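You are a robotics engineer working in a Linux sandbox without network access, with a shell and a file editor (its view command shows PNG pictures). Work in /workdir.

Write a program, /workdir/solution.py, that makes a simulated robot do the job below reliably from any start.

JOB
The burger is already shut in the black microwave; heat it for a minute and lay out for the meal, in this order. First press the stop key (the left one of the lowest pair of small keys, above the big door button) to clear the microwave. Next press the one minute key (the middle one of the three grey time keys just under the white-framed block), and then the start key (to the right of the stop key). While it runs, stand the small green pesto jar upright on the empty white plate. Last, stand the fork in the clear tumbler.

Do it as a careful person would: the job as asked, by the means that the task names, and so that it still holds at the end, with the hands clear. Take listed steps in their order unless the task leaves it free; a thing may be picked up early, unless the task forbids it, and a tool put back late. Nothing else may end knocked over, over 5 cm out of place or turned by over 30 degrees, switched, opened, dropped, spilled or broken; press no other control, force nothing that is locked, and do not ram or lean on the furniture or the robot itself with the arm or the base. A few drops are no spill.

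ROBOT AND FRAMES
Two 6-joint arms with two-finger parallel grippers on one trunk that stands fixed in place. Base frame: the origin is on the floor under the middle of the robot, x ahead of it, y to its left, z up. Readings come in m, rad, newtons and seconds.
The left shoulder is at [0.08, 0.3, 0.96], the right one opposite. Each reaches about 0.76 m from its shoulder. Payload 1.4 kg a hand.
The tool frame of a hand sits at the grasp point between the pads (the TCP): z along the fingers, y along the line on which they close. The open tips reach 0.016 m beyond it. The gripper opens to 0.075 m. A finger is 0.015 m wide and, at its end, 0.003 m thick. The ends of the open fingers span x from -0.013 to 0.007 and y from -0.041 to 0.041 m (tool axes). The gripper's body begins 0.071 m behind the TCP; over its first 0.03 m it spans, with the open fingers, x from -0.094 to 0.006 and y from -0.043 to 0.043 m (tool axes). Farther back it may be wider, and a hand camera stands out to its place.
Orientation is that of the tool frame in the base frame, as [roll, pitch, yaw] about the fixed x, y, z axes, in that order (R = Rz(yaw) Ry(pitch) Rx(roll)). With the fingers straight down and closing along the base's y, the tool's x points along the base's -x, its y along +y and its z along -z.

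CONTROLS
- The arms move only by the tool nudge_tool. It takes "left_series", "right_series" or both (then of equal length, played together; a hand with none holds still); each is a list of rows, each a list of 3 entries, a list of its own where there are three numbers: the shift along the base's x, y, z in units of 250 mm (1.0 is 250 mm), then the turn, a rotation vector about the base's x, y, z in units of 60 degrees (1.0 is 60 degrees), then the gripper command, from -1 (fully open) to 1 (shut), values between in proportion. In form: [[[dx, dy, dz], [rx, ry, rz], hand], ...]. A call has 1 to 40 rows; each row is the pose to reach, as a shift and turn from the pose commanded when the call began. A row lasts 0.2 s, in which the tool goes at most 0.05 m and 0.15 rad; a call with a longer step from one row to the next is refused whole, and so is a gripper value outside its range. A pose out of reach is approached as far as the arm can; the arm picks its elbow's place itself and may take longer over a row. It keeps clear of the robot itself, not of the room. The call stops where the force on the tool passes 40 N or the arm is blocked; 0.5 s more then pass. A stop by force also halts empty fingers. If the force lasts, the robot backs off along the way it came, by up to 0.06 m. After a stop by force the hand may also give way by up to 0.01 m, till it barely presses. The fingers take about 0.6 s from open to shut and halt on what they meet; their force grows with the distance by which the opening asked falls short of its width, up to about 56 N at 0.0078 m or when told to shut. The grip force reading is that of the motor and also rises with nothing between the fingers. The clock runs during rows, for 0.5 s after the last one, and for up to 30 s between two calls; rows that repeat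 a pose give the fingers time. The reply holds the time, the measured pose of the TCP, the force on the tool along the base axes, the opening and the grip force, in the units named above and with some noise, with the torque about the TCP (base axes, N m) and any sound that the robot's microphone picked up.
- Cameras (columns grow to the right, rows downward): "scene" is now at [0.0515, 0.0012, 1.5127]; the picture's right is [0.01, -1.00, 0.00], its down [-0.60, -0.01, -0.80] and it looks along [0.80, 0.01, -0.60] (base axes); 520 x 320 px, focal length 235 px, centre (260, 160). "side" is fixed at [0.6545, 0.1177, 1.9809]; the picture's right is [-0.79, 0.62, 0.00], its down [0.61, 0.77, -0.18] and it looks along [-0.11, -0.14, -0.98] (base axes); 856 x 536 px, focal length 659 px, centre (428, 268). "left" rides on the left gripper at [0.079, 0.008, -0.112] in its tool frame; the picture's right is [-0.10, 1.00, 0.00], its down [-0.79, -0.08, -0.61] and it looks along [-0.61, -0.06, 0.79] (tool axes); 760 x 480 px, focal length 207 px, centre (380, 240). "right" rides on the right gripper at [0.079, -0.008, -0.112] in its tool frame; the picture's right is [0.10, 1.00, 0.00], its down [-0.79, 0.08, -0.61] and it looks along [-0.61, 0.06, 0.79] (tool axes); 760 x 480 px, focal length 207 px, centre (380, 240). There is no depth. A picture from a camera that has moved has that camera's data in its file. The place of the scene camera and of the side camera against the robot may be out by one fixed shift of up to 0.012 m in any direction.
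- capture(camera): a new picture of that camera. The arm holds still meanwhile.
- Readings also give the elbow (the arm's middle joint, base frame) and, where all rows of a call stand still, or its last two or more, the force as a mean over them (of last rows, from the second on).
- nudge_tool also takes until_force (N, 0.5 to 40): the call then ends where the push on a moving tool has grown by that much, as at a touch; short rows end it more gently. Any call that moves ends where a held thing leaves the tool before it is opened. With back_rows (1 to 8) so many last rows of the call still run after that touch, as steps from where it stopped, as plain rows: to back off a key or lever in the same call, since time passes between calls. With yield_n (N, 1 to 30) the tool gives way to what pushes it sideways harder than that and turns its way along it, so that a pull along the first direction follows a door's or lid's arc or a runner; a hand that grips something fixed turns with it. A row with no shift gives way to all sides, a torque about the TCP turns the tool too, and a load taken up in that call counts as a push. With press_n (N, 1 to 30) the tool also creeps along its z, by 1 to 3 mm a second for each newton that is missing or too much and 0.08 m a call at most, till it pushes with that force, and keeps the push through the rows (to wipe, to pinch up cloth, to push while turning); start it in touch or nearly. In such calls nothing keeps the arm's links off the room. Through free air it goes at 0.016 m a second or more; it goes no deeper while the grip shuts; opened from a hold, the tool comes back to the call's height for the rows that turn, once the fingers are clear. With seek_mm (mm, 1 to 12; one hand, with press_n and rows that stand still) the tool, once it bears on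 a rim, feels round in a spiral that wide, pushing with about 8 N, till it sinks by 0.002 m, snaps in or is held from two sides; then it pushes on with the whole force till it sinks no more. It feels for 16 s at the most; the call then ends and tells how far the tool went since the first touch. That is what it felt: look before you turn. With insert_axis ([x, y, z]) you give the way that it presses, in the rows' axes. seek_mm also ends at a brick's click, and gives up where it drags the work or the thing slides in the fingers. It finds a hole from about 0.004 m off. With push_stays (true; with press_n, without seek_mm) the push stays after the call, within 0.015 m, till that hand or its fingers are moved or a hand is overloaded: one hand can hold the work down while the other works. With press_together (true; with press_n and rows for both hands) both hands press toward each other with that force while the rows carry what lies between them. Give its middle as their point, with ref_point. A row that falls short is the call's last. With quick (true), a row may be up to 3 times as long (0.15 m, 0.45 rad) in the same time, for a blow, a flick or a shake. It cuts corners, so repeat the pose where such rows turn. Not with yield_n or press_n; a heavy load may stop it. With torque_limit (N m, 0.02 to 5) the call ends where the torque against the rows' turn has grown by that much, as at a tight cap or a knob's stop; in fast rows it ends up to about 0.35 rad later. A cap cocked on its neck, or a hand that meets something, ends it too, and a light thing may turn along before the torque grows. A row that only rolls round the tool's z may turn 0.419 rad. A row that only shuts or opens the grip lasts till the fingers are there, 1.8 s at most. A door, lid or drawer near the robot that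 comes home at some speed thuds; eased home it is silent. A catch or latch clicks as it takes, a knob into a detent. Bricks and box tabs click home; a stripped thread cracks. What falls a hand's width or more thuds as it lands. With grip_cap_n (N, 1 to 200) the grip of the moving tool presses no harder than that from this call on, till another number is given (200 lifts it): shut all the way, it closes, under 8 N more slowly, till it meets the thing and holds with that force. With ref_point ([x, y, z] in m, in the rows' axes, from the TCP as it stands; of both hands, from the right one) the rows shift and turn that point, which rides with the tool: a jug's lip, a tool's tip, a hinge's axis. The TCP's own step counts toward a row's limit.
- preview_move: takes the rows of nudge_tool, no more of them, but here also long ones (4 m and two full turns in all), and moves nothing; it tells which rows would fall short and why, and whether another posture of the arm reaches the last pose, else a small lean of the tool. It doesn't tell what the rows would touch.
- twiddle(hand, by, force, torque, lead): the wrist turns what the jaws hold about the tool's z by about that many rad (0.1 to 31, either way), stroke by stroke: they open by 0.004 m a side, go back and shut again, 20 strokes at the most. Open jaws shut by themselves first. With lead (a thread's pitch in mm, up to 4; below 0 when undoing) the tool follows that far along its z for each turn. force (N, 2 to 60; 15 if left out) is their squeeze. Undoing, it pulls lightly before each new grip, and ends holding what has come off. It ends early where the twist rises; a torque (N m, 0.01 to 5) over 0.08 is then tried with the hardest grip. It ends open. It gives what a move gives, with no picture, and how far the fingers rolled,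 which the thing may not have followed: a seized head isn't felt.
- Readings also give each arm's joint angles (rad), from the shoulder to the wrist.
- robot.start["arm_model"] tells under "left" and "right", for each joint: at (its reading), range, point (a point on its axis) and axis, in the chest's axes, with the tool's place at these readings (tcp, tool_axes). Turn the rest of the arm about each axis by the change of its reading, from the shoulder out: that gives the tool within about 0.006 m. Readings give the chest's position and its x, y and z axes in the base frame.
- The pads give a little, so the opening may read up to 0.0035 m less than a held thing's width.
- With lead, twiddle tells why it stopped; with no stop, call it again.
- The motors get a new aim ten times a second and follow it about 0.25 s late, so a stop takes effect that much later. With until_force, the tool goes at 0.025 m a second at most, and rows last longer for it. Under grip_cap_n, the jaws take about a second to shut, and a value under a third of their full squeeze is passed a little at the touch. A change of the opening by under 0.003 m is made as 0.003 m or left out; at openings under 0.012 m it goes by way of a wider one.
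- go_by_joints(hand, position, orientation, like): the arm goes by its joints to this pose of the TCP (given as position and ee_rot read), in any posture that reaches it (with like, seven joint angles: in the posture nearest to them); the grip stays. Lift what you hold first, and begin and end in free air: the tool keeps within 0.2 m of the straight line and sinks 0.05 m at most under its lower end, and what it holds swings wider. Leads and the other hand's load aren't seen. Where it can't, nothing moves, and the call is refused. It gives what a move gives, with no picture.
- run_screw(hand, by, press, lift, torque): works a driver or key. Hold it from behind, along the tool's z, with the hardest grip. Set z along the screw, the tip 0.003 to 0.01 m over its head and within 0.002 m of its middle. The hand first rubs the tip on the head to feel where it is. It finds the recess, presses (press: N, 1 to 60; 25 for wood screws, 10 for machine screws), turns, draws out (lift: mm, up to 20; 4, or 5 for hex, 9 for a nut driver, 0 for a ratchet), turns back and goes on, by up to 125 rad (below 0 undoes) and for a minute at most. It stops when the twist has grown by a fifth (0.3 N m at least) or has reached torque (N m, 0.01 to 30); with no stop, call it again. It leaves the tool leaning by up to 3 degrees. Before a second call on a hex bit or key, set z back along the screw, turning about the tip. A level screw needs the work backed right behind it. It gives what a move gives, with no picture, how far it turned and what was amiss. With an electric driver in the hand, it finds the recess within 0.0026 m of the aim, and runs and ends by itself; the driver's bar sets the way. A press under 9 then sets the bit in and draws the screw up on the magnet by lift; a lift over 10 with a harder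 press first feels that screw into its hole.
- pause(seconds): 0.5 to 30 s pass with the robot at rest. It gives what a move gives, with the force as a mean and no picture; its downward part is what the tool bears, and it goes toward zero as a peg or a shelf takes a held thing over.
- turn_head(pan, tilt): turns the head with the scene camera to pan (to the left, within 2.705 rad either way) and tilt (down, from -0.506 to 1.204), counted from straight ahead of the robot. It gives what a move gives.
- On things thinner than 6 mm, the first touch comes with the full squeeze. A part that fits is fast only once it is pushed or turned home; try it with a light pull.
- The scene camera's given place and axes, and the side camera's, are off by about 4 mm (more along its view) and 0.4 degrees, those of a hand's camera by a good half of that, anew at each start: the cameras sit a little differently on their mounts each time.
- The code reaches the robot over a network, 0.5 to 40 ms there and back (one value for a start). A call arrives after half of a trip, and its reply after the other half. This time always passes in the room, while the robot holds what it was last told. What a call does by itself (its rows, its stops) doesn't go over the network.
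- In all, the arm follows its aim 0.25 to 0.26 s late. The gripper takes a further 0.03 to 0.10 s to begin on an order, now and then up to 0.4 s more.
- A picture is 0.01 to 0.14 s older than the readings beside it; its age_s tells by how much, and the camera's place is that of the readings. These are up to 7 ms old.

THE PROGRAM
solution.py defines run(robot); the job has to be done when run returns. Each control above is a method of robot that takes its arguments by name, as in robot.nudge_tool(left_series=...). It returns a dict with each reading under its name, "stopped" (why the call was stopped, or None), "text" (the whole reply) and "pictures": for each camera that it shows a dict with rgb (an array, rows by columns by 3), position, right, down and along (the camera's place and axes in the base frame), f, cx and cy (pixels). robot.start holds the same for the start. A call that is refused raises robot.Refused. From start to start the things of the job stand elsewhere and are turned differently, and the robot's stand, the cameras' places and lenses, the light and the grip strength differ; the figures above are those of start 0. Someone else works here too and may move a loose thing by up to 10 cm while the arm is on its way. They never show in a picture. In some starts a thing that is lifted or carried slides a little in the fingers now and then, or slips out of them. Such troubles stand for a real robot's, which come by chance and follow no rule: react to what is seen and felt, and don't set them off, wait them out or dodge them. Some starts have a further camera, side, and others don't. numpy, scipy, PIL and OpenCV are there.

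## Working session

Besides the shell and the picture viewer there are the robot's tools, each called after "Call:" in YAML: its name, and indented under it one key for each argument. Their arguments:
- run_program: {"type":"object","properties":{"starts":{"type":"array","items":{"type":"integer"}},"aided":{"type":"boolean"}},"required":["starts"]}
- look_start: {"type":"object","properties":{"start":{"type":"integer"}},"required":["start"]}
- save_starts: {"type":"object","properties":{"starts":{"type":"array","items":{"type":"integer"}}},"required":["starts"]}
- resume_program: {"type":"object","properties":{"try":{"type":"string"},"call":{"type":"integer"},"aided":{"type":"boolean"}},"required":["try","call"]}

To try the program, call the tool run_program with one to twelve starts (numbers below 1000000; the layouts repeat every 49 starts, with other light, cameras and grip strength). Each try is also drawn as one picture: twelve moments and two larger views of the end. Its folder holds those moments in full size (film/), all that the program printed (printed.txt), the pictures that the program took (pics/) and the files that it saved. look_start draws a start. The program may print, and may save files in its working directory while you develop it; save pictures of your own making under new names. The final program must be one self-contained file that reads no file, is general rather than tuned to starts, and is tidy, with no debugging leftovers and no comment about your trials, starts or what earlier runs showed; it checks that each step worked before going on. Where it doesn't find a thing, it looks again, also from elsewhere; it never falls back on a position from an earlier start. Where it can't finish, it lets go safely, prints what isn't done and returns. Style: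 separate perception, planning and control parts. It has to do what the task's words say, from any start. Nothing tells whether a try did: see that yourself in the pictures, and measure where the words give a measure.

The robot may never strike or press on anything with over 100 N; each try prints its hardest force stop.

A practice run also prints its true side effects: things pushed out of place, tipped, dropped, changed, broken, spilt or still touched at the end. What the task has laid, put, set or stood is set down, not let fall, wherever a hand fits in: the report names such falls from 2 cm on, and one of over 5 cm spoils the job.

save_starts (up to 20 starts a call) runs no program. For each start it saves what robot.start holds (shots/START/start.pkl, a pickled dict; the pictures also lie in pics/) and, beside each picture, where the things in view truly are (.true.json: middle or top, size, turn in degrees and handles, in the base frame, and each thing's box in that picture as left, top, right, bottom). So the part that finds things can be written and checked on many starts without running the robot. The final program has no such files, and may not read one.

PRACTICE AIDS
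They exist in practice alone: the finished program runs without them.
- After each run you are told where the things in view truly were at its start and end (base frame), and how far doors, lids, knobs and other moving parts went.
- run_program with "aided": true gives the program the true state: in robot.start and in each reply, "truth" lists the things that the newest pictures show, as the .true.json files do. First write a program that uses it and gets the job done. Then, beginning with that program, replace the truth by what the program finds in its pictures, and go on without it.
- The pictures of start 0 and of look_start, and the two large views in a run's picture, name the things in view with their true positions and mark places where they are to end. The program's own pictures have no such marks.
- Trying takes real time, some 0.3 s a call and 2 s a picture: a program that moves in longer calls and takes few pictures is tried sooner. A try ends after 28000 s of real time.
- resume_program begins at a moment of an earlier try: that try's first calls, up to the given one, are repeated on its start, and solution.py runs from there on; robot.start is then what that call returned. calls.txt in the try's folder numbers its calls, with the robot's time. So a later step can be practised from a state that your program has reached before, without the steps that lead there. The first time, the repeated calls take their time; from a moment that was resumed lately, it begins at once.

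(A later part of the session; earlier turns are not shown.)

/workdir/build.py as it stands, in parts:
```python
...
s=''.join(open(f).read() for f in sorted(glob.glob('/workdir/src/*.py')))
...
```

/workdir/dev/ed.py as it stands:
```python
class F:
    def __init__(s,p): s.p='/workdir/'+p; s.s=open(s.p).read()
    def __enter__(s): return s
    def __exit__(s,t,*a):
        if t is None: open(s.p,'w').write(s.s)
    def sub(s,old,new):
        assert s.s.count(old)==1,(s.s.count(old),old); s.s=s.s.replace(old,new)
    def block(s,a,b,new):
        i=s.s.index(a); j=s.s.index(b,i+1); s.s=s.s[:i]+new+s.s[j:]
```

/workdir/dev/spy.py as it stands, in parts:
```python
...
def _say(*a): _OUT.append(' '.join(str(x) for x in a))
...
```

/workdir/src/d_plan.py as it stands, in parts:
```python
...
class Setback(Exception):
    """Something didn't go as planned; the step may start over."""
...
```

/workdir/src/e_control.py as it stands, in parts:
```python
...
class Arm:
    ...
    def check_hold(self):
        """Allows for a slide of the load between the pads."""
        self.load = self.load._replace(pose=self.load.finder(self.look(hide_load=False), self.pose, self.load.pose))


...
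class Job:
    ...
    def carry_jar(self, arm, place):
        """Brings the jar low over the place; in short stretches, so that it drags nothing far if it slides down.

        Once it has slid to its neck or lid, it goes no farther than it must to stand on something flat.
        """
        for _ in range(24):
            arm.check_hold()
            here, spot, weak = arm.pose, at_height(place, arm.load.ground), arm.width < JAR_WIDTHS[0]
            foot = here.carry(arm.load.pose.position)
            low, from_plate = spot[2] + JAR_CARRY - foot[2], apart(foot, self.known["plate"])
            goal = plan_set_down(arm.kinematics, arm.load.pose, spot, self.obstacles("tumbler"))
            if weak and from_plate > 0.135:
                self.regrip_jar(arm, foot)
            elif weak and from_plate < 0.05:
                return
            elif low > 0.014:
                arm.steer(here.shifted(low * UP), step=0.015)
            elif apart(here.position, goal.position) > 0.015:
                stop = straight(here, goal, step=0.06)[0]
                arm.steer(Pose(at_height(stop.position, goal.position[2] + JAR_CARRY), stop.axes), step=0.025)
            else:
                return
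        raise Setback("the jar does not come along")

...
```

```bash
cd /workdir; cat dev/spy.py; cat dev/p_slip.py; cat dev/sum.sh dev/lg.sh; cat build.py; cat runs/021/*131415*/calls.txt 2>/dev/null | sed -n 50,100p | cut -c1-200; ls runs/021
```

```text
# ---------------- dev only
import pickle as _pickle, time as _time, traceback as _tb, sys as _sys
_LOG = []; _OUT = []; _T = {}; _ARMS = {}
_ai = Arm.__init__
def _ai2(s, m, side): _ai(s, m, side); _ARMS[side] = s
Arm.__init__ = _ai2
def _say(*a): _OUT.append(' '.join(str(x) for x in a))
def _v(x, k=1000, f='%.0f'): return '(' + ' '.join(f % (k * y) for y in x) + ')'
class _Spy:
    def __init__(s, r): s._r = r; s.start = r.start; s.Refused = r.Refused; s.last = r.start; s._t(r.start)
    def _t(s, r, quiet=False):
        for x in r.get('truth') or []:
            if x['name'] in ('green pesto jar', 'side plate', 'tumbler', 'fork'):
                o = _T.get(x['name'])
                if o and not (quiet and x['name'] == ('fork' if len(quiet[0].load.hull) > 20 else 'green pesto jar')) and np.linalg.norm(np.subtract(o['centre'], x['centre'])) > .004: _say('   TRUE', x['name'], _v(x['centre']), 'yaw', x.get('yaw'), 'tilt', x.get('tilt'), x.get('foot_top_z'))
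                if not o or np.linalg.norm(np.subtract(o['centre'], x['centre'])) > .004: _T[x['name']] = x
    def __getattr__(s, n):
        def call(**k):
            r = getattr(s._r, n)(**k)
            fr = _sys._getframe(1); names = []
            while fr and len(names) < 9: names.append(fr.f_code.co_name); fr = fr.f_back
            tag = '/'.join([x for x in names[::-1] if x not in ('move', 'follow', 'go', 'shift', 'run', '_run', 'picture') and not x.startswith('<')][-2:])
            if n == 'capture':
                if 'heard' in r.get('text', ''): _say('   CAPTURE', [l for l in r['text'].split('\n') if 'heard' in l])
                s._t(r); _LOG.append(dict(tag=tag, cam=k['camera'], pic=r['pictures'][k['camera']], truth=dict(_T), last={a: b for a, b in s.last.items() if a not in ('pictures', 'truth')}, line=len(_OUT), load={h: (tuple(A.load.pose), A.load.hull) for h, A in _ARMS.items() if A.load is not None}))
            else:
                s.last = r
                extra = [l[:330] for l in r['text'].split('\n') if l and not l.startswith(('left_', 'right_', 'chest', 'head ', 'clock', 'right joints', 'left joints', 'left_mean'))]
                o = '%.1f %s' % (r['clock'], tag)
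                for h in ('left', 'right'):
                    if h + '_series' in k:
                        o += ' %s n%d d%s p%s F%s w%.0f' % (h[0].upper(), len(k[h + '_series']), _v(k[h + '_series'][-1][0], 250, '%.1f'), _v(r[h + '_position'], 1000, '%.1f'), _v(r[h + '_wrist_force'], 1), 1000 * r[h + '_gripper_width'])
                        A = _ARMS.get(h)
                        if A is not None:
                            o += ' lag%.0f' % (1000 * (r[h + '_position'][2] - A.aim.position[2]) - 250 * k[h + '_series'][-1][0][2])
                            if A.load is not None:
                                P = Pose(np.array(r[h + '_position']), Rotation.from_euler('xyz', r[h + '_ee_rot']).as_matrix())
                                for x in r.get('truth') or []:
                                    if x['name'] == ('fork' if len(A.load.hull) > 20 else 'green pesto jar'): o += ' in' + _v(P.local(np.array(x['centre']))) + ' tilt%s/p%.0f' % (x.get('tilt'), -np.degrees(np.arcsin(P.axes[2, 2])))
                _say(o, *extra); s._t(r, [A for A in _ARMS.values() if A.load is not None and A.width > .002])
            return r
        return call
def _wrap(name, show):
    f = globals()[name]
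    def g(*a, **k):
        r = f(*a, **k); t = show(r, *a, **k)
        if t: _say('   #%d' % (len(_LOG) - 1), name, t)
        return r
    globals()[name] = g
def _sight(r, n):
    t = _T.get(n); e = '' if not t else ' err' + _v(r.place[:2] - t['centre'][:2]) + (' %.0f' % ((r.heading - t['yaw'] + 180) % 360 - 180) if n == 'fork' else '')
    _LOG[-1].setdefault('seen', []).append((n, r.place, r.heading, r.score))
    return '%s %s %.2f %s%s%s' % (_LOG[-1]['cam'], n[-7:], r.score, _v(r.place), ' h%.0f' % r.heading if n == 'fork' else '', e)
_wrap('find_round', lambda r, v, m, *a, **k: _sight(r, {'jar_shape': 'green pesto jar', 'plate_shape': 'side plate', 'tumbler_shape': 'tumbler'}[m.__name__]))
_wrap('track_round', lambda r, v, m, *a, **k: _sight(r, {'jar_shape': 'green pesto jar', 'plate_shape': 'side plate', 'tumbler_shape': 'tumbler'}[m.__name__]))
_wrap('find_fork', lambda r, *a, **k: _sight(r, 'fork'))
_wrap('track_fork', lambda r, *a, **k: _sight(r, 'fork') if _sys._getframe(2).f_code.co_name != 'find_fork' else None)
_rd = read_minutes
def read_minutes(*a):
    r = _rd(*a); _OUT[-1] += ' ' + repr(r); return r
_wrap('camera_offset', lambda r, *a: '%s %.2f' % (_v(r[0], 1000, '%.1f'), r[1]))
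_wrap('plan_fork_grip', lambda r, *a: str(r))
_wrap('track_panel', lambda r, v, p: '%.2f tip%s' % (r.score, _v(r.locate(Pose(np.array(_S.last['right_position']), Rotation.from_euler('xyz', _S.last['right_ee_rot']).as_matrix()).carry(KEY_TIP)), 1, '%.1f')))
_wrap('find_standing_fork', lambda r, *a: '%.2f' % r)
_wrap('plan_key_slant', lambda r, *a: '%s (0 %d %d) room %.0f' % (a[2], *r[0], 1000 * r[1]))
_wrap('plan_spare_spot', lambda r, *a: '%s bare %.2f' % (_v(r), a[3](r)))
_wrap('find_held_jar', lambda r, v, H, h: r is not h and 'SLID by%s' % _v(r.seen_from(h).position))
_wrap('find_held_fork', lambda r, v, H, h: r is not h and 'SLID by%s rot%s' % (_v(r.position - h.position), _v(np.degrees(turn_between(h.axes, r.axes)), 1)))
_print = print
def print(*a):
    _say('PRINT', *a); _print(*[str(x)[:110] for x in a])
_run = run
def run(robot):
    global _S
    _S = _Spy(robot); _LOG.clear(); _OUT.clear(); _T.clear(); _S._t(robot.start)
    np.set_printoptions(precision=3, suppress=True, linewidth=200)
    try: _run(_S)
    except Exception: _say('EXC ' + ' '.join(l.strip().split(', in ')[-1] for l in _tb.format_exc().split('\n') if 'File' in l) + ' ' + _tb.format_exc().strip().split('\n')[-1]); print(_tb.format_exc().strip().split('\n')[-1][:150])
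    _pickle.dump(_LOG, open('log.pkl', 'wb')); open('log.txt', 'w').write('\n'.join(_OUT) + '\n')

# dev: loosen the grip during one stretch of the jar's carry; stop after the jar
import sys as _s2
_st = Arm.steer; _C = {}
def _st2(s, pose, step=0.02):
    if _s2._getframe(1).f_code.co_name == 'carry_jar' and _C.get('k') is not None:
        _C['k'] -= 1
        if _C['k'] <= 0:
            _C['k'] = None
            path = straight(s.aim, Pose(pose.position + s.lag, s.droop @ pose.axes), step=step); path += path[-1:] * 2
            rows0 = s.rows; j = np.random.default_rng().integers(0, 2)
            def rows(p):
                r = rows0(p)
                for i in (j, j + 1): r[i][2] = 1 - 2 * 0.062 / FULL_OPENING
                return r
            s.rows = rows
            _say('   FORCED SLIP', j)
            try: return s.follow(path)
            finally: del s.rows
    return _st(s, pose, step)
Arm.steer = _st2
_gr = Job.get_ready
def _gr2(s): _C['k'] = int(np.random.default_rng().integers(2, 8)); _gr(s)
Job.get_ready = _gr2
Job.stand_fork = Job.finish = lambda s: None
#!/bin/bash
# sum.sh run -> one-line-ish summary per start
for d in $(printf "/workdir/runs/%03d_start*" $1); do f=$d/log.txt; s=${d##*start}
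echo "== $s(L$((s%49))) t$(grep -E '^[0-9]' $f | tail -1 | cut -d' ' -f1) push$(grep -c 'push R' $f) keys:$(grep plan_key_slant $f | sed -E 's/.*plan_key_slant //; s/one minute/m/; s/ \(-?[0-9]+ /(/; s/ room //' | tail -3 | tr '\n' ' ') $(grep plan_spare $f | sed 's/.*spot/spare/') $(grep plan_fork_grip $f | sed -E 's/.*ForkGrip//; s/tines_down=//; s/tilt=//; s/lean=//' | tr -d '\n ') stand$(grep find_standing $f | sed 's/.*fork//' | tr -d '\n')"
grep -E 'PRINT [^D]|SLID|EXC|leant|stopped in|left the tool' $f | sed -E 's/ d\(.*lag[-0-9]*//; s/; the commanded.*//' | cut -c1-150 | head -${2:-5}
done
#!/bin/bash
# lg.sh run:start from_regex [n]  -> compact log
r=${1%%:*}; s=${1##*:}; f=$(printf "/workdir/runs/%03d_start%s/log.txt" $r $s)
sed -n "/$2/,\$p" $f | head -${3:-40} | sed -E 's/find_round |track_round |find_fork |track_fork /f /; s/ForkGrip//; s/^ +//; s/[a-z_]+\///; s/; the commanded.*//; s/approached as far as the arm can: //; s/ \(1 is at the shoulder\)//; s/ yaw/ y/; s/([0-9])\.[0-9]([ )])/\1\2/g' | cut -c1-190
import sys,glob
s=''.join(open(f).read() for f in sorted(glob.glob('/workdir/src/*.py')))
for a in sys.argv[1:]:
    if a.endswith('.py'): s+='\n'+open(a).read()
if 'final' not in sys.argv: s+=open('/workdir/dev/spy.py').read()
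open('/workdir/solution.py','w').write(s); compile(s,'s','exec')ls: cannot access 'runs/021': No such file or directory
```

```bash
cd /workdir; cat src/a_head.py; grep -n "def \|^class " src/b_things.py; sed -n '/^def find_held_jar/,/^def /p' src/b_things.py
```

```text
"""Heat the burger for a minute, stand the pesto jar on the plate and the fork in the tumbler.

The file has four parts: geometry, perception (pictures to places), planning (places to hand
poses and paths) and control (the moves, and the steps of the job with their checks).
Lengths are in metres unless a name or comment says mm; headings and pitches are in degrees.
"""
from contextlib import suppress
from copy import copy
from dataclasses import dataclass, replace
from functools import cache, cached_property, partial
from itertools import product
from typing import Callable, NamedTuple

import cv2
import numpy as np
from scipy.optimize import least_squares
from scipy.spatial.transform import Rotation

# ======================================================================================
# Geometry
# ======================================================================================

UP = np.array([0.0, 0.0, 1.0])
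COUNTER = 0.90          # height of the counter top
PLATE_FLOOR = 0.009     # of the plate's flat middle, over the counter
TUMBLER_FLOOR = 0.011
TUMBLER_RIM = 0.092
FINGERTIP = 0.016       # beyond the TCP
FULL_OPENING = 0.075


def turn(vector):
    return Rotation.from_rotvec(vector).as_matrix()


def turn_between(first, second):
    return Rotation.from_matrix(second @ np.swapaxes(first, -1, -2)).as_rotvec()


def level(heading):
    """The level unit vector with this heading."""
    return np.array([np.cos(np.radians(heading)), np.sin(np.radians(heading)), 0.0])


def heading_of(vector):
    return np.degrees(np.arctan2(vector[..., 1], vector[..., 0]))


def at_height(place, z):
    return np.array([place[0], place[1], z])


def apart(first, second):
    """Distance as seen from above."""
    return np.linalg.norm((first - second)[..., :2], axis=-1)


def tool_axes(heading, pitch, roll=0.0):
    """Fingers toward the heading and pitched down; at roll 0 the camera is under them."""
    return Rotation.from_euler("ZYZ", [heading, 90 + pitch, roll], degrees=True).as_matrix()


class Pose(NamedTuple):
    position: np.ndarray
    axes: np.ndarray

    def shifted(self, shift):
        return Pose(self.position + shift, self.axes)

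    def backed(self, distance):
        """Drawn back along the fingers."""
        return self.shifted(-distance * self.axes[:, 2])

    def carry(self, points):
        """Points given in tool axes, in the base frame."""
        return self.position + points @ self.axes.T

    def local(self, points):
        return (points - self.position) @ self.axes

    def then(self, other):
        """The pose that is `other` as seen from this one."""
        return Pose(self.carry(other.position), self.axes @ other.axes)

    def seen_from(self, other):
        return Pose(other.local(self.position), other.axes.T @ self.axes)


5:def blur(image, sigma):
9:def ramp(values, low, high):
13:def hull_mask(shape, pixels):
17:def edge_field(channels, floor=5.0):
25:def line_field(shade):
33:class View:
36:    def __init__(self, picture, pivot=None):
46:    def project(self, points):
50:    def project_placed(self, points, places, turns):
57:    def ray(self, pixel):
60:    def sample(self, image, points, border=cv2.BORDER_CONSTANT):
63:    def shows(self, points):
67:    def hide(self, points):
71:    def covered_by(self, points):
74:    def within(self, mask):
82:    def shades(self):
88:    def edges(self):
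92:    def dark_lines(self):
96:    def odd(self):
105:    def colours(self):
127:def counter_grid(low, high, step, z=COUNTER):
133:class Sighting:
140:    def pose(self):
144:class Cue:
147:    def __init__(self, kind, weight, *lines):
152:    def keep(self, chosen):
155:    def match(self, view, places, turns):
162:class Patch:
165:    def __init__(self, colour, weight, *points):
168:    def keep(self, chosen):
171:    def match(self, view, places, turns):
176:def match_shape(view, shape, places, turns):
189:def arc(radius, z, count, half_angle=180.0):
195:def flanks(profile, count, distance):
204:def jar_shape(distance):
212:def plate_shape(distance):
216:def tumbler_shape(distance):
227:def fork_line(start, end, count, share=0.0):
237:def fork_outline(weight):
242:def fork_shape():
250:def part_in_view(view, shape, pose):
260:def best_trial(merit, cover, counts):
270:def fit_shape(view, shape, guess, z, swing=0.0, leash=np.inf, depth=0.009):
278:    def judge(trials):
297:def search_area(near, reach, whole=WORK_AREA):
301:def best_spots(scores, places):
310:def find_round(view, make_shape, near, reach, z):
326:def track_round(view, make_shape, place, leash=np.inf):
333:def bareness(view, place):
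339:def open_counter(view, grid, tumbler):
354:def find_fork(view, tumbler, near, reach):
377:def track_fork(view, fork, leash=0.008):
385:def fit_pose(view, shape, pose, pivot, spread):
389:    def judge(trials):
399:def find_held_jar(view, hand, held):
412:def find_held_fork(view, hand, held):
425:def find_standing_fork(view, tumbler, tines_down):
445:def hand_view(picture, tcp, axes, opening):
460:def camera_offset(looks):
465:    def outline(picture, tcp, axes, opening):
476:    def merit(offsets):
def find_held_jar(view, hand, held):
    """The pose in tool axes of a jar that was held at `held` and may have slid down between the pads."""
    fits = []
    for slide in np.arange(0, 0.05, 0.012):
        pose = hand.then(held.shifted(-slide * held.axes[:, 2]))
        shape = part_in_view(view, (jar_shape(0.13)[0], []), pose)
        pivot = Pose(hand.position, pose.axes)
        fits.append(fit_pose(view, shape, pose, pivot, [0.003, 0.002, 0.006, 0.04, 0.05, 0.01]))
    score, pose = max(fits, key=lambda fit: fit[0])
    slide = pose.seen_from(hand.then(held)).position[2]
    return held.shifted(slide * held.axes[:, 2]) if score > 0.4 and abs(slide) > 0.005 else held


def find_held_fork(view, hand, held):
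```

```bash
cd /workdir; ls runs | grep -E '^0(18|19|20|21)' | tr '\n' ' '; for x in 18:453 18:493 19:493 19:527 18:527; do echo == $x; bash dev/lg.sh $x 'grip/set_f' 18 2>/dev/null; done
```

```text
018_start424 018_start426 018_start427 018_start430 018_start431 018_start432 018_start433 018_start434 018_start436 018_start437 018_start438 018_start453 019_start493 019_start495 019_start497 019_start499 019_start501 019_start503 019_start508 019_start518 019_start523 019_start526 019_start527 019_start537 020_start424 020_start426 021_start101112 021_start12349 021_start131415 021_start23467 021_start34555 021_start45685 021_start56789 021_start67891 021_start7007 021_start78912 021_start89125 021_start91234 == 18:453
== 18:493
== 19:493
== 19:527
== 18:527
```

```bash
cd /workdir; d=runs/021_start131415; ls $d; cat $d/printed.txt; head -3 $d/calls.txt | cut -c1-400; wc -l $d/calls.txt; sed -n 55,90p $d/calls.txt | cut -c1-260
```

```text
calls.txt
film
film.png
pics
printed.txt
solution.py
Setback: a move was cut short: stopped in row 3 (right hand): the held thing left the tool; the commanded pose is now the measured one.
Setback: the jar is not to be seen.
Setback: the jar is not to be seen.
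Setback: the jar is not to be seen.
Setback: the jar is not to be seen.
Not done: standing the jar on the plate, standing the fork in the tumbler, waiting for the microwave (the jar is not to be seen).
1 3.9 s nudge_tool
2 3.9 s capture
3 4.1 s capture
140 runs/021_start131415/calls.txt
55 44.5 s capture
56 45.7 s nudge_tool
57 45.7 s capture
58 47.6 s nudge_tool
59 47.7 s capture
60 49.1 s nudge_tool
61 49.1 s capture
62 50.5 s nudge_tool
63 51.5 s nudge_tool
64 52.6 s nudge_tool
65 54.5 s nudge_tool
66 54.5 s capture
67 54.6 s capture
68 56.1 s turn_head
69 56.1 s capture
70 57.8 s turn_head
71 57.8 s capture
72 60.4 s nudge_tool
73 60.4 s capture
74 62.0 s nudge_tool
75 62.0 s capture
76 64.6 s nudge_tool
77 67.2 s nudge_tool
78 67.2 s capture
79 68.7 s nudge_tool
80 68.7 s capture
81 70.4 s nudge_tool
82 70.4 s capture
83 74.1 s nudge_tool
84 75.4 s turn_head
85 75.4 s capture
86 75.6 s capture
87 77.0 s turn_head
88 77.0 s capture
89 78.8 s turn_head
90 78.8 s capture
```

```bash
cd /workdir; grep -l SLID runs/01[4-9]*/log.txt runs/020*/log.txt | tr '\n' ' '; echo; grep -l "left the tool" runs/01[3-9]*/log.txt; for x in 18:453 19:493 19:527; do echo == $x; bash dev/lg.sh $x 'set_fingers R' 16 2>/dev/null; done
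```

```text
runs/015_start180/log.txt runs/015_start206/log.txt runs/015_start211/log.txt runs/016_start222/log.txt runs/016_start229/log.txt runs/017_start222/log.txt runs/017_start356/log.txt runs/017_start357/log.txt runs/017_start363/log.txt runs/017_start370/log.txt runs/017_start372/log.txt runs/017_start374/log.txt runs/018_start453/log.txt runs/019_start493/log.txt runs/019_start527/log.txt 
runs/013_start100/log.txt
runs/014_start183/log.txt
runs/015_start180/log.txt
runs/016_start222/log.txt
runs/017_start222/log.txt
== 18:453
21 set_fingers R n2 d(0 0 0) p(601 -245 933) F(-0 1 2) w59 lag2
22 steer R n3 d(0 0 41) p(591 -246 945) F(-7 -0 -6) w58 lag-26
24 steer R n2 d(0 0 28) p(594 -246 972) F(-2 -0 -5) w58 lag-28
25 steer R n2 d(-7 -38 1) p(586 -283 974) F(8 0 -1) w58 lag-27
26 steer R n2 d(-7 -38 -0) p(578 -321 974) F(8 -0 -1) w58 lag-28
27 steer R n2 d(-7 -39 0) p(571 -360 973) F(3 1 -4) w58 lag-29
29 steer R n2 d(-0 -0 -24) p(570 -359 956) F(4 -0 -2) w58 lag-21
30 lower R n3 d(0 0 -16) p(569 -360 945) F(1 1 -1) w58 lag-16
30 lower R n1 d(0 0 -6) p(569 -359 939) F(0 0 0) w58 lag-15
31 lower R n1 d(0 0 -6) p(571 -360 936) F(0 1 -1) w58 lag-13
32 lower R n1 d(0 0 -6) p(573 -360 936) F(-0 -0 1) w58 lag-7
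33 set_down R n1 d(0 0 8) p(572 -360 936) F(-4 0 -4) w58 lag-15
34 set_fingers R n2 d(0 0 0) p(573 -360 937) F(-4 0 -2) w75 lag-14
36 set_jar_down R n5 d(-98 11 120) p(485 -349 1067) F(-0 1 -3) w75 lag-5
#18 f right sto jar 0.72 (581 -357 899)
39 travel R n13 d(160 50 20) p(641 -300 1099) F(-2 -0 1) w0 lag7
== 19:493
40 set_fingers R n2 d(0 0 0) p(431 -228 935) F(-2 -2 1) w57 lag2
#25 f scene e plate 0.95 (468 -18 900)
#26 find_held_jar SLID by(-0 -0 -7)
41 steer R n4 d(0 0 47) p(420 -231 960) F(0 -0 -6) w57 lag-21
#27 find_held_jar SLID by(-0 0 7)
43 steer R n2 d(0 0 15) p(426 -230 981) F(2 -1 -3) w49 lag-14
#28 find_held_jar SLID by(0 -0 -42)
45 steer R n3 d(0 0 36) p(422 -231 1008) F(-1 -2 -7) w49 lag-24
46 steer R n3 d(12 54 9) p(434 -180 1022) F(-4 -2 -7) w49 lag-19
48 steer R n3 d(12 54 -5) p(445 -130 1015) F(1 1 -2) w49 lag-21
49 steer R n2 d(8 38 2) p(455 -90 1018) F(-6 -4 -6) w49 lag-20
50 steer R n2 d(8 37 -0) p(463 -54 1016) F(-4 -3 -5) w49 lag-22
52 steer R n2 d(8 39 1) p(474 -15 1019) F(-4 -4 -5) w49 lag-21
#35 f right e plate 0.99 (464 -19 904)
53 steer R n1 d(-6 -1 -14) p(470 -16 1002) F(4 3 1) w49 lag-22
54 lower R n2 d(0 0 -6) p(469 -15 996) F(3 2 0) w49 lag-22
== 19:527
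22 set_fingers R n2 d(0 0 0) p(612 -200 926) F(-1 1 0) w58 lag3
24 steer R n3 d(0 0 40) p(610 -201 950) F(-0 1 -2) w52 lag-12
#14 find_held_jar SLID by(0 -0 -24)
25 steer R n3 d(0 0 39) p(603 -201 975) F(-10 -1 -7) w52 lag-27
26 steer R n1 d(0 0 14) p(604 -202 991) F(-8 -1 -7) w52 lag-25
28 steer R n3 d(5 54 -0) p(607 -150 994) F(-9 -3 -7) w52 lag-22
29 steer R n2 d(4 29 -3) p(613 -121 990) F(-14 -4 -8) w52 lag-21
30 steer R n2 d(2 29 -0) p(614 -94 988) F(-9 -4 -5) w52 lag-23
32 steer R n2 d(1 2 -24) p(618 -92 971) F(5 1 -0) w52 lag-15
33 lower R n3 d(0 0 -15) p(618 -91 954) F(4 1 0) w52 lag-17
34 lower R n1 d(0 0 -6) p(621 -90 953) F(4 0 1) w52 lag-12
34 lower R n1 d(0 0 -6) p(624 -89 953) F(6 1 3) w52 lag-6
35 set_down R n2 d(0 0 10) p(622 -89 953) F(-6 -2 -4) w52 lag-17
37 set_fingers R n2 d(0 0 0) p(622 -90 953) F(1 -0 0) w74 lag-17
39 set_jar_down R n5 d(-95 -37 118) p(535 -124 1080) F(0 -0 -3) w74 lag-8
#20 f right sto jar 0.87 (599 -98 894)
```

```bash
cd /workdir; ls runs/021_start131415/pics | grep png | sed -n 20,45p | tr '\n' ' '; cat dev/mont.py; for x in 14:183 15:180 16:222 17:222; do echo == $x; bash dev/lg.sh $x 'left the tool' 3 2>/dev/null; done
```

```text
031_right.png 033_right.png 036_right.png 038_right.png 040_right.png 042_right.png 044_right.png 047_right.png 051_right.png 053_right.png 055_right.png 059_scene.png 060_right.png 062_right.png 064_right.png 066_right.png 069_right.png 075_scene.png 076_scene.png 078_scene.png 080_scene.png 082_right.png 084_right.png 088_left.png 090_left.png 093_left.png import sys,cv2,numpy as np,glob
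cols,sc=int(sys.argv[1]),float(sys.argv[2]); ims=[]; d=None
for a in sys.argv[3:]:
    if ':' in a: r,s=a.split(':'); d=sorted(glob.glob('/workdir/runs/%03d_start%s*'%(int(r),s)))[0]; continue
    f=glob.glob(d+'/pics/%03d_*.png'%int(a.rstrip('m')))[0]; im=cv2.imread(f)
    if 'scene' not in f: im=im[::-1,::-1]
    if a.endswith('m'): h,w=im.shape[:2]; im=im[h//4:,w//8:w-w//8] 
    im=cv2.resize(im,(int(760*sc),int(480*sc)),interpolation=cv2.INTER_AREA); cv2.putText(im,'%s #%s'%(s,a),(3,14),0,.45,(0,255,255),1); ims.append(im)
while len(ims)%cols: ims.append(ims[0]*0)
cv2.imwrite('/workdir/m1.png',np.vstack([np.hstack(ims[i:i+cols]) for i in range(0,len(ims),cols)]))
== 14:183
26 steer R n2 d(-16 -42 3) p(588 -301 1007) F(0 1 1) w0 lag-4 in(63 44 24) tilt0/p36 stopped in row 2 (right hand): the held thing left the tool
PRINT Setback: a move was cut short: stopped in row 2 (right hand): the held thing left the tool
27 set_fingers R n2 d(0 0 0) p(588 -301 1007) F(0 0 0) w0 lag0
== 15:180
126 take_fork L n4 d(0 2 55) p(370 186 949) F(0 -1 -2) w0 lag-6 in(30 -5 39) tilt0/p89 stopped in row 4 (left hand): the held thing left the tool
PRINT Setback: a move was cut short: stopped in row 4 (left hand): the held thing left the tool
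127 set_fingers L n2 d(0 0 0) p(370 186 949) F(1 -0 -0) w0 lag-0
== 16:222
48 steer R n3 d(0 0 42) p(586 -242 1038) F(0 0 -1) w0 lag-5 in(90 -0 36) tilt0/p33 stopped in row 3 (right hand): the held thing left the tool
PRINT Setback: a move was cut short: stopped in row 3 (right hand): the held thing left the tool
49 set_fingers R n2 d(0 0 0) p(586 -242 1038) F(1 0 -0) w0 lag0
== 17:222
85 take_fork L n4 d(0 -0 55) p(369 243 949) F(0 -0 -1) w0 lag-6 in(28 -6 39) tilt0/p89 stopped in row 4 (left hand): the held thing left the tool
PRINT Setback: a move was cut short: stopped in row 4 (left hand): the held thing left the tool
86 set_fingers L n2 d(0 0 0) p(369 243 949) F(-1 0 -1) w0 lag0
```

```bash
cd /workdir; python dev/mont.py 3 0.6 21:131415 55m 60m 62m 64m 66m 69m
```

```text
(no output)
```

View /workdir/m1.png

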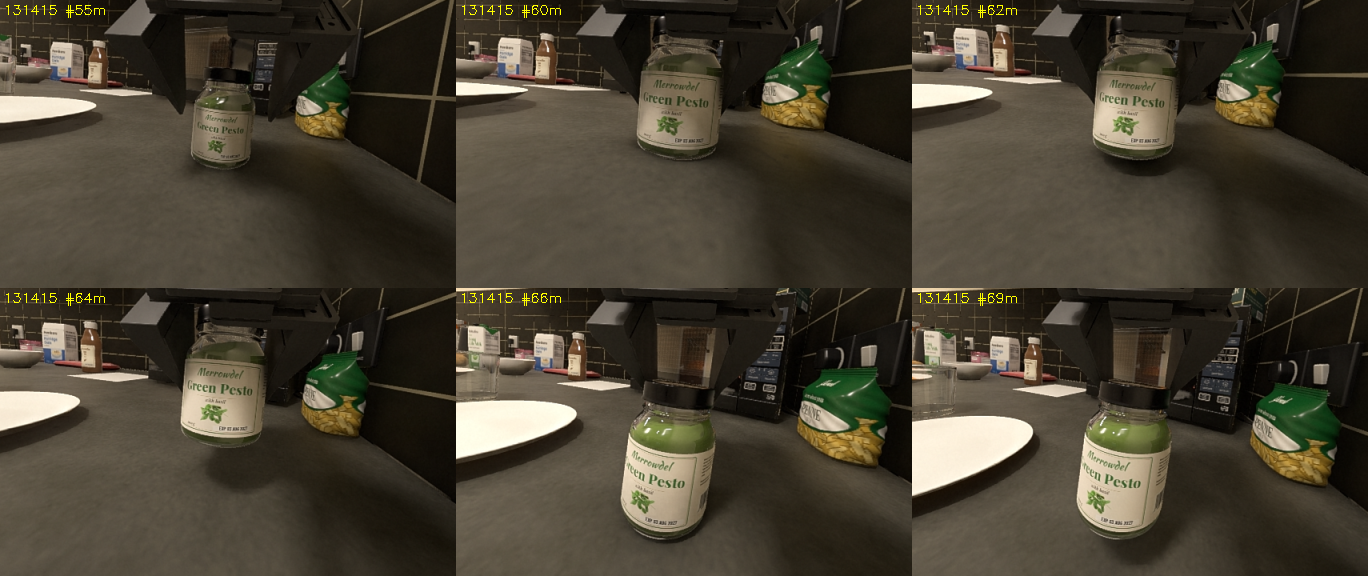

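```bash
cd /workdir; cp -r src src_ctx7
PYTHONPATH=dev python - <<'E'
from ed import F
with F('src/e_control.py') as f:
    f.sub('''        for _ in range(24):
            arm.check_hold()
''','''        for _ in range(24):
            if not arm.holds:
                raise Setback("the jar has left the fingers")
            arm.check_hold()
''')
E
cat > dev/p_slip2.py <<'E'

# dev: weak squeeze during some stretches of the jar's carry; no microwave, no fork
import sys as _s2
_st = Arm.steer; _C = dict(k=2, n=0, cap=None); _rng = np.random.default_rng()
class _Cap:
    def __init__(s, r): s._r = r
    def __getattr__(s, n): return getattr(s._r, n)
    def nudge_tool(s, **k):
        if _C['cap']: k['grip_cap_n'] = _C['cap']; _C['cap'] = 200 if _C['cap'] < 100 else None
        return s._r.nudge_tool(**k)
def _st2(s, pose, step=0.02):
    if _s2._getframe(1).f_code.co_name == 'carry_jar' and _C['n'] < 3:
        _C['k'] -= 1
        if _C['k'] <= 0:
            _C['k'] = int(_rng.integers(3, 7)); _C['n'] += 1; _C['cap'] = 1
            _say('   FORCED SLIP')
    return _st(s, pose, step)
Arm.steer = _st2
_gr = Job.get_ready
def _gr2(s):
    _C.update(k=int(_rng.integers(1, 5)), n=0, cap=None); s.machine.robot = _Cap(s.machine.robot); _gr(s)
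Job.get_ready = _gr2
Job.stand_fork = Job.finish = Job.start_microwave = lambda s: None
E
python build.py dev/p_slip2.py
```

```text
(no output)
```

Call:
run_program:
  starts: [424,427,431]
  aided: true

```text
start 424: the program ran to its end; ended at 38 s after 47 calls; force stops 0; side effects: none; picture: runs/023_start424/film.png
truly, at the start (base frame, m): stop key middle [0.754, -0.389, 0.976], slid to -0.0 (shut 0.0, open 0.001); one min key middle [0.748, -0.409, 1.046], slid to -0.0 (shut 0.0, open 0.001); start key middle [0.743, -0.427, 0.977], slid to -0.0 (shut 0.0, open 0.001); green pesto jar middle [0.508, -0.289, 0.943], turned -156.0 degrees; side plate middle [0.445, -0.101, 0.91], turned 152.0 degrees; fork middle [0.331, 0.172, 0.911], turned -82.0 degrees; tumbler middle [0.523, 0.096, 0.946], turned -10.0 degrees; lid middle [0.508, -0.289, 0.983], turned -156.0 degrees; top drawer middle [0.542, 0.367, 0.779], slid to 0.0 (shut 0.0, open 0.475); cheese slice middle [0.645, 0.54, 0.909]; cheese saucer middle [0.645, 0.54, 0.91], turned -90.0 degrees; microwave wall switch middle [0.666, -0.539, 1.046], turned to 10.0 degrees (shut -10.0, open 10.0); pasta bag middle [0.664, -0.509, 0.962], turned -180.0 degrees
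truly, at the end (base frame, m): stop key middle [0.754, -0.389, 0.976], slid to -0.0 (shut 0.0, open 0.001); one min key middle [0.748, -0.409, 1.046], slid to -0.0 (shut 0.0, open 0.001); start key middle [0.743, -0.427, 0.977], slid to -0.0 (shut 0.0, open 0.001); green pesto jar middle [0.444, -0.103, 0.949], turned -134.0 degrees; side plate middle [0.445, -0.101, 0.91], turned 152.0 degrees; fork middle [0.331, 0.172, 0.911], turned -82.0 degrees; tumbler middle [0.523, 0.096, 0.946], turned -10.0 degrees; lid middle [0.444, -0.103, 0.989], turned -134.0 degrees
truly, parts that move: stop key slides from 0 (shut) to 1 (open) mm: -0 at the start, -0 to -0 on the way, -0 at the end; one min key slides from 0 (shut) to 1 (open) mm: -0 at the start, -0 to -0 on the way, -0 at the end; start key slides from 0 (shut) to 1 (open) mm: -0 at the start, -0 to -0 on the way, -0 at the end; top drawer slides from 0 (shut) to 475 (open) mm: 0 at the start, 0 to 0 on the way, 0 at the end; microwave wall switch turns from -10 (shut) to 10 (open) degrees: 10 at the start, 10 to 10 on the way, 10 at the end; mixed vegetables key slides from 0 (shut) to 1 (open) mm: -0 at the start, -0 to -0 on the way, -0 at the end; popcorn key slides from 0 (shut) to 1 (open) mm: -0 at the start, -0 to -0 on the way, -0 at the end; hot drink key slides from 0 (shut) to 1 (open) mm: -0 at the start, -0 to -0 on the way, -0 at the end
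Done.

start 427: the program ran to its end; ended at 37 s after 45 calls; force stops 0; side effects: none; picture: runs/023_start427/film.png
truly, at the start (base frame, m): stop key middle [0.754, -0.389, 0.976], slid to -0.0 (shut 0.0, open 0.001); one min key middle [0.748, -0.409, 1.046], slid to -0.0 (shut 0.0, open 0.001); start key middle [0.743, -0.427, 0.977], slid to -0.0 (shut 0.0, open 0.001); green pesto jar middle [0.384, -0.317, 0.943], turned -176.0 degrees; side plate middle [0.397, -0.154, 0.91], turned 6.0 degrees; fork middle [0.452, 0.147, 0.911], turned 76.0 degrees; tumbler middle [0.54, 0.11, 0.946], turned -90.0 degrees; lid middle [0.384, -0.317, 0.983], turned -176.0 degrees; top drawer middle [0.542, 0.367, 0.779], slid to 0.0 (shut 0.0, open 0.475); cheese slice middle [0.645, 0.54, 0.909]; cheese saucer middle [0.645, 0.54, 0.91], turned -90.0 degrees; microwave wall switch middle [0.666, -0.539, 1.046], turned to 10.0 degrees (shut -10.0, open 10.0); pasta bag middle [0.664, -0.509, 0.962], turned -180.0 degrees
truly, at the end (base frame, m): stop key middle [0.754, -0.389, 0.976], slid to -0.0 (shut 0.0, open 0.001); one min key middle [0.748, -0.409, 1.046], slid to -0.0 (shut 0.0, open 0.001); start key middle [0.743, -0.427, 0.977], slid to -0.0 (shut 0.0, open 0.001); green pesto jar middle [0.405, -0.146, 0.949], turned -149.0 degrees; side plate middle [0.397, -0.154, 0.91], turned 6.0 degrees; fork middle [0.452, 0.147, 0.911], turned 76.0 degrees; tumbler middle [0.54, 0.11, 0.946], turned -90.0 degrees; lid middle [0.405, -0.146, 0.989], turned -149.0 degrees
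truly, parts that move: stop key slides from 0 (shut) to 1 (open) mm: -0 at the start, -0 to -0 on the way, -0 at the end; one min key slides from 0 (shut) to 1 (open) mm: -0 at the start, -0 to -0 on the way, -0 at the end; start key slides from 0 (shut) to 1 (open) mm: -0 at the start, -0 to -0 on the way, -0 at the end; top drawer slides from 0 (shut) to 475 (open) mm: 0 at the start, 0 to 0 on the way, 0 at the end; microwave wall switch turns from -10 (shut) to 10 (open) degrees: 10 at the start, 10 to 10 on the way, 10 at the end; time of day key slides from 0 (shut) to 1 (open) mm: -0 at the start, -0 to -0 on the way, -0 at the end; weight up key slides from 0 (shut) to 1 (open) mm: -0 at the start, -0 to -0 on the way, -0 at the end; countdown key slides from 0 (shut) to 1 (open) mm: -0 at the start, -0 to -0 on the way, -0 at the end
Done.

start 431: the program ran to its end; ended at 35 s after 44 calls; force stops 0; side effects: none; picture: runs/023_start431/film.png
truly, at the start (base frame, m): stop key middle [0.804, -0.289, 0.976], slid to -0.0 (shut 0.0, open 0.001); one min key middle [0.798, -0.309, 1.046], slid to -0.0 (shut 0.0, open 0.001); start key middle [0.793, -0.327, 0.977], slid to -0.0 (shut 0.0, open 0.001); green pesto jar middle [0.553, -0.18, 0.943], turned 59.0 degrees; side plate middle [0.468, 0.022, 0.91], turned -9.0 degrees; fork middle [0.448, 0.362, 0.911], turned 48.0 degrees; tumbler middle [0.593, 0.308, 0.946], turned 30.0 degrees; lid middle [0.553, -0.18, 0.983], turned 59.0 degrees; top drawer middle [0.592, 0.467, 0.779], slid to 0.0 (shut 0.0, open 0.475); second drawer middle [0.592, 0.467, 0.635], slid to 0.0 (shut 0.0, open 0.475); right cupboard door middle [0.394, -0.135, 0.51], turned to 0.0 degrees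 (shut 0.0, open 108.0); pasta bag middle [0.714, -0.409, 0.962], turned -180.0 degrees
truly, at the end (base frame, m): stop key middle [0.804, -0.289, 0.976], slid to -0.0 (shut 0.0, open 0.001); one min key middle [0.798, -0.309, 1.046], slid to -0.0 (shut 0.0, open 0.001); start key middle [0.793, -0.327, 0.977], slid to -0.0 (shut 0.0, open 0.001); green pesto jar middle [0.474, 0.023, 0.949], turned 88.0 degrees; side plate middle [0.468, 0.022, 0.91], turned -9.0 degrees; fork middle [0.448, 0.362, 0.911], turned 48.0 degrees; tumbler middle [0.593, 0.308, 0.946], turned 30.0 degrees; lid middle [0.474, 0.023, 0.989], turned 88.0 degrees; microwave wall switch middle [0.716, -0.439, 1.046], turned to 10.0 degrees (shut -10.0, open 10.0)
truly, parts that move: stop key slides from 0 (shut) to 1 (open) mm: -0 at the start, -0 to -0 on the way, -0 at the end; one min key slides from 0 (shut) to 1 (open) mm: -0 at the start, -0 to -0 on the way, -0 at the end; start key slides from 0 (shut) to 1 (open) mm: -0 at the start, -0 to -0 on the way, -0 at the end; top drawer slides from 0 (shut) to 475 (open) mm: 0 at the start, 0 to 0 on the way, 0 at the end; second drawer slides from 0 (shut) to 475 (open) mm: 0 at the start, 0 to 0 on the way, 0 at the end; right cupboard door turns from 0 (shut) to 108 (open) degrees: 0 at the start, 0 to 0 on the way, 0 at the end; microwave wall switch turns from -10 (shut) to 10 (open) degrees: 10 at the start, 10 to 10 on the way, 10 at the end; ten min key slides from 0 (shut) to 1 (open) mm: -0 at the start, -0 to -0 on the way, -0 at the end
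Done.
```

```bash
cd /workdir; for x in 23:424 23:427; do echo == $x; bash dev/lg.sh $x 'set_fingers R' 14 2>/dev/null; done
```

```text
== 23:424
== 23:427
```

```bash
cd /workdir; ls runs/023_start424; sed -E 's/([0-9])\.[0-9]([ )])/\1\2/g' runs/023_start424/log.txt | grep -n -A16 -m1 'FORCED' | cut -c1-170
```

```text
calls.txt
film
film.png
log.pkl
log.txt
pics
printed.txt
solution.py
26:   FORCED SLIP
27-21 steer/nudge_tool R n2 d(-15 46 -2) p(483 -197 973) F(2 0 -3) w57 lag-23 in(4 1 -20) tilt4/p44
28-23 steer/nudge_tool R n2 d(-16 47 -1) p(468 -147 970) F(6 2 -2) w57 lag-25 in(4 2 -20) tilt2/p43
29-24 steer/nudge_tool R n1 d(-8 22 1) p(459 -125 972) F(7 3 -1) w57 lag-25 in(5 2 -20) tilt1/p42
30-25 steer/nudge_tool R n1 d(-8 23 0) p(451 -103 973) F(1 -1 -3) w57 lag-24 in(4 3 -20) tilt0/p41
31-   #19 track_round right e plate 0.95 (450 -102 898) err(5 -1)
32-27 steer/nudge_tool R n1 d(7 6 -14) p(457 -98 967) F(5 0 -1) w57 lag-16 in(4 2 -20) tilt1/p40
33-28 lower/nudge_tool R n3 d(0 0 -16) p(458 -98 953) F(-0 -0 -1) w57 lag-14 in(4 2 -20) tilt1/p40
34-29 lower/nudge_tool R n1 d(0 0 -6) p(458 -100 946) F(1 0 -0) w57 lag-15 in(3 3 -20) tilt1/p40
35-29 lower/nudge_tool R n1 d(0 0 -6) p(457 -99 940) F(-3 -1 -2) w57 lag-15 in(4 2 -21) tilt1/p40
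36-30 lower/nudge_tool R n1 d(0 0 -6) p(459 -98 940) F(4 1 2) w57 lag-9 in(4 2 -20) tilt2/p39
37-31 lower/nudge_tool R n1 d(0 0 -6) p(461 -97 940) F(-0 -1 2) w57 lag-3 in(4 2 -20) tilt3/p38
38-32 set_down/nudge_tool R n2 d(0 0 11) p(460 -98 940) F(-4 -3 -5) w57 lag-15 in(4 3 -20) tilt3/p38
39-33 set_fingers/nudge_tool R n2 d(0 0 0) p(462 -96 945) F(-1 -1 -1) w75 lag-10
40-35 set_jar_down/nudge_tool R n6 d(-90 -44 126) p(380 -141 1077) F(-2 1 -4) w75 lag-5
41-   #20 find_round right sto jar 0.84 (450 -103 904) err(6 1)
42-   #20 find_round right e plate 0.57 (452 -103 901) err(7 -2)
```

```bash
cd /workdir; python build.py
```

```text
(no output)
```

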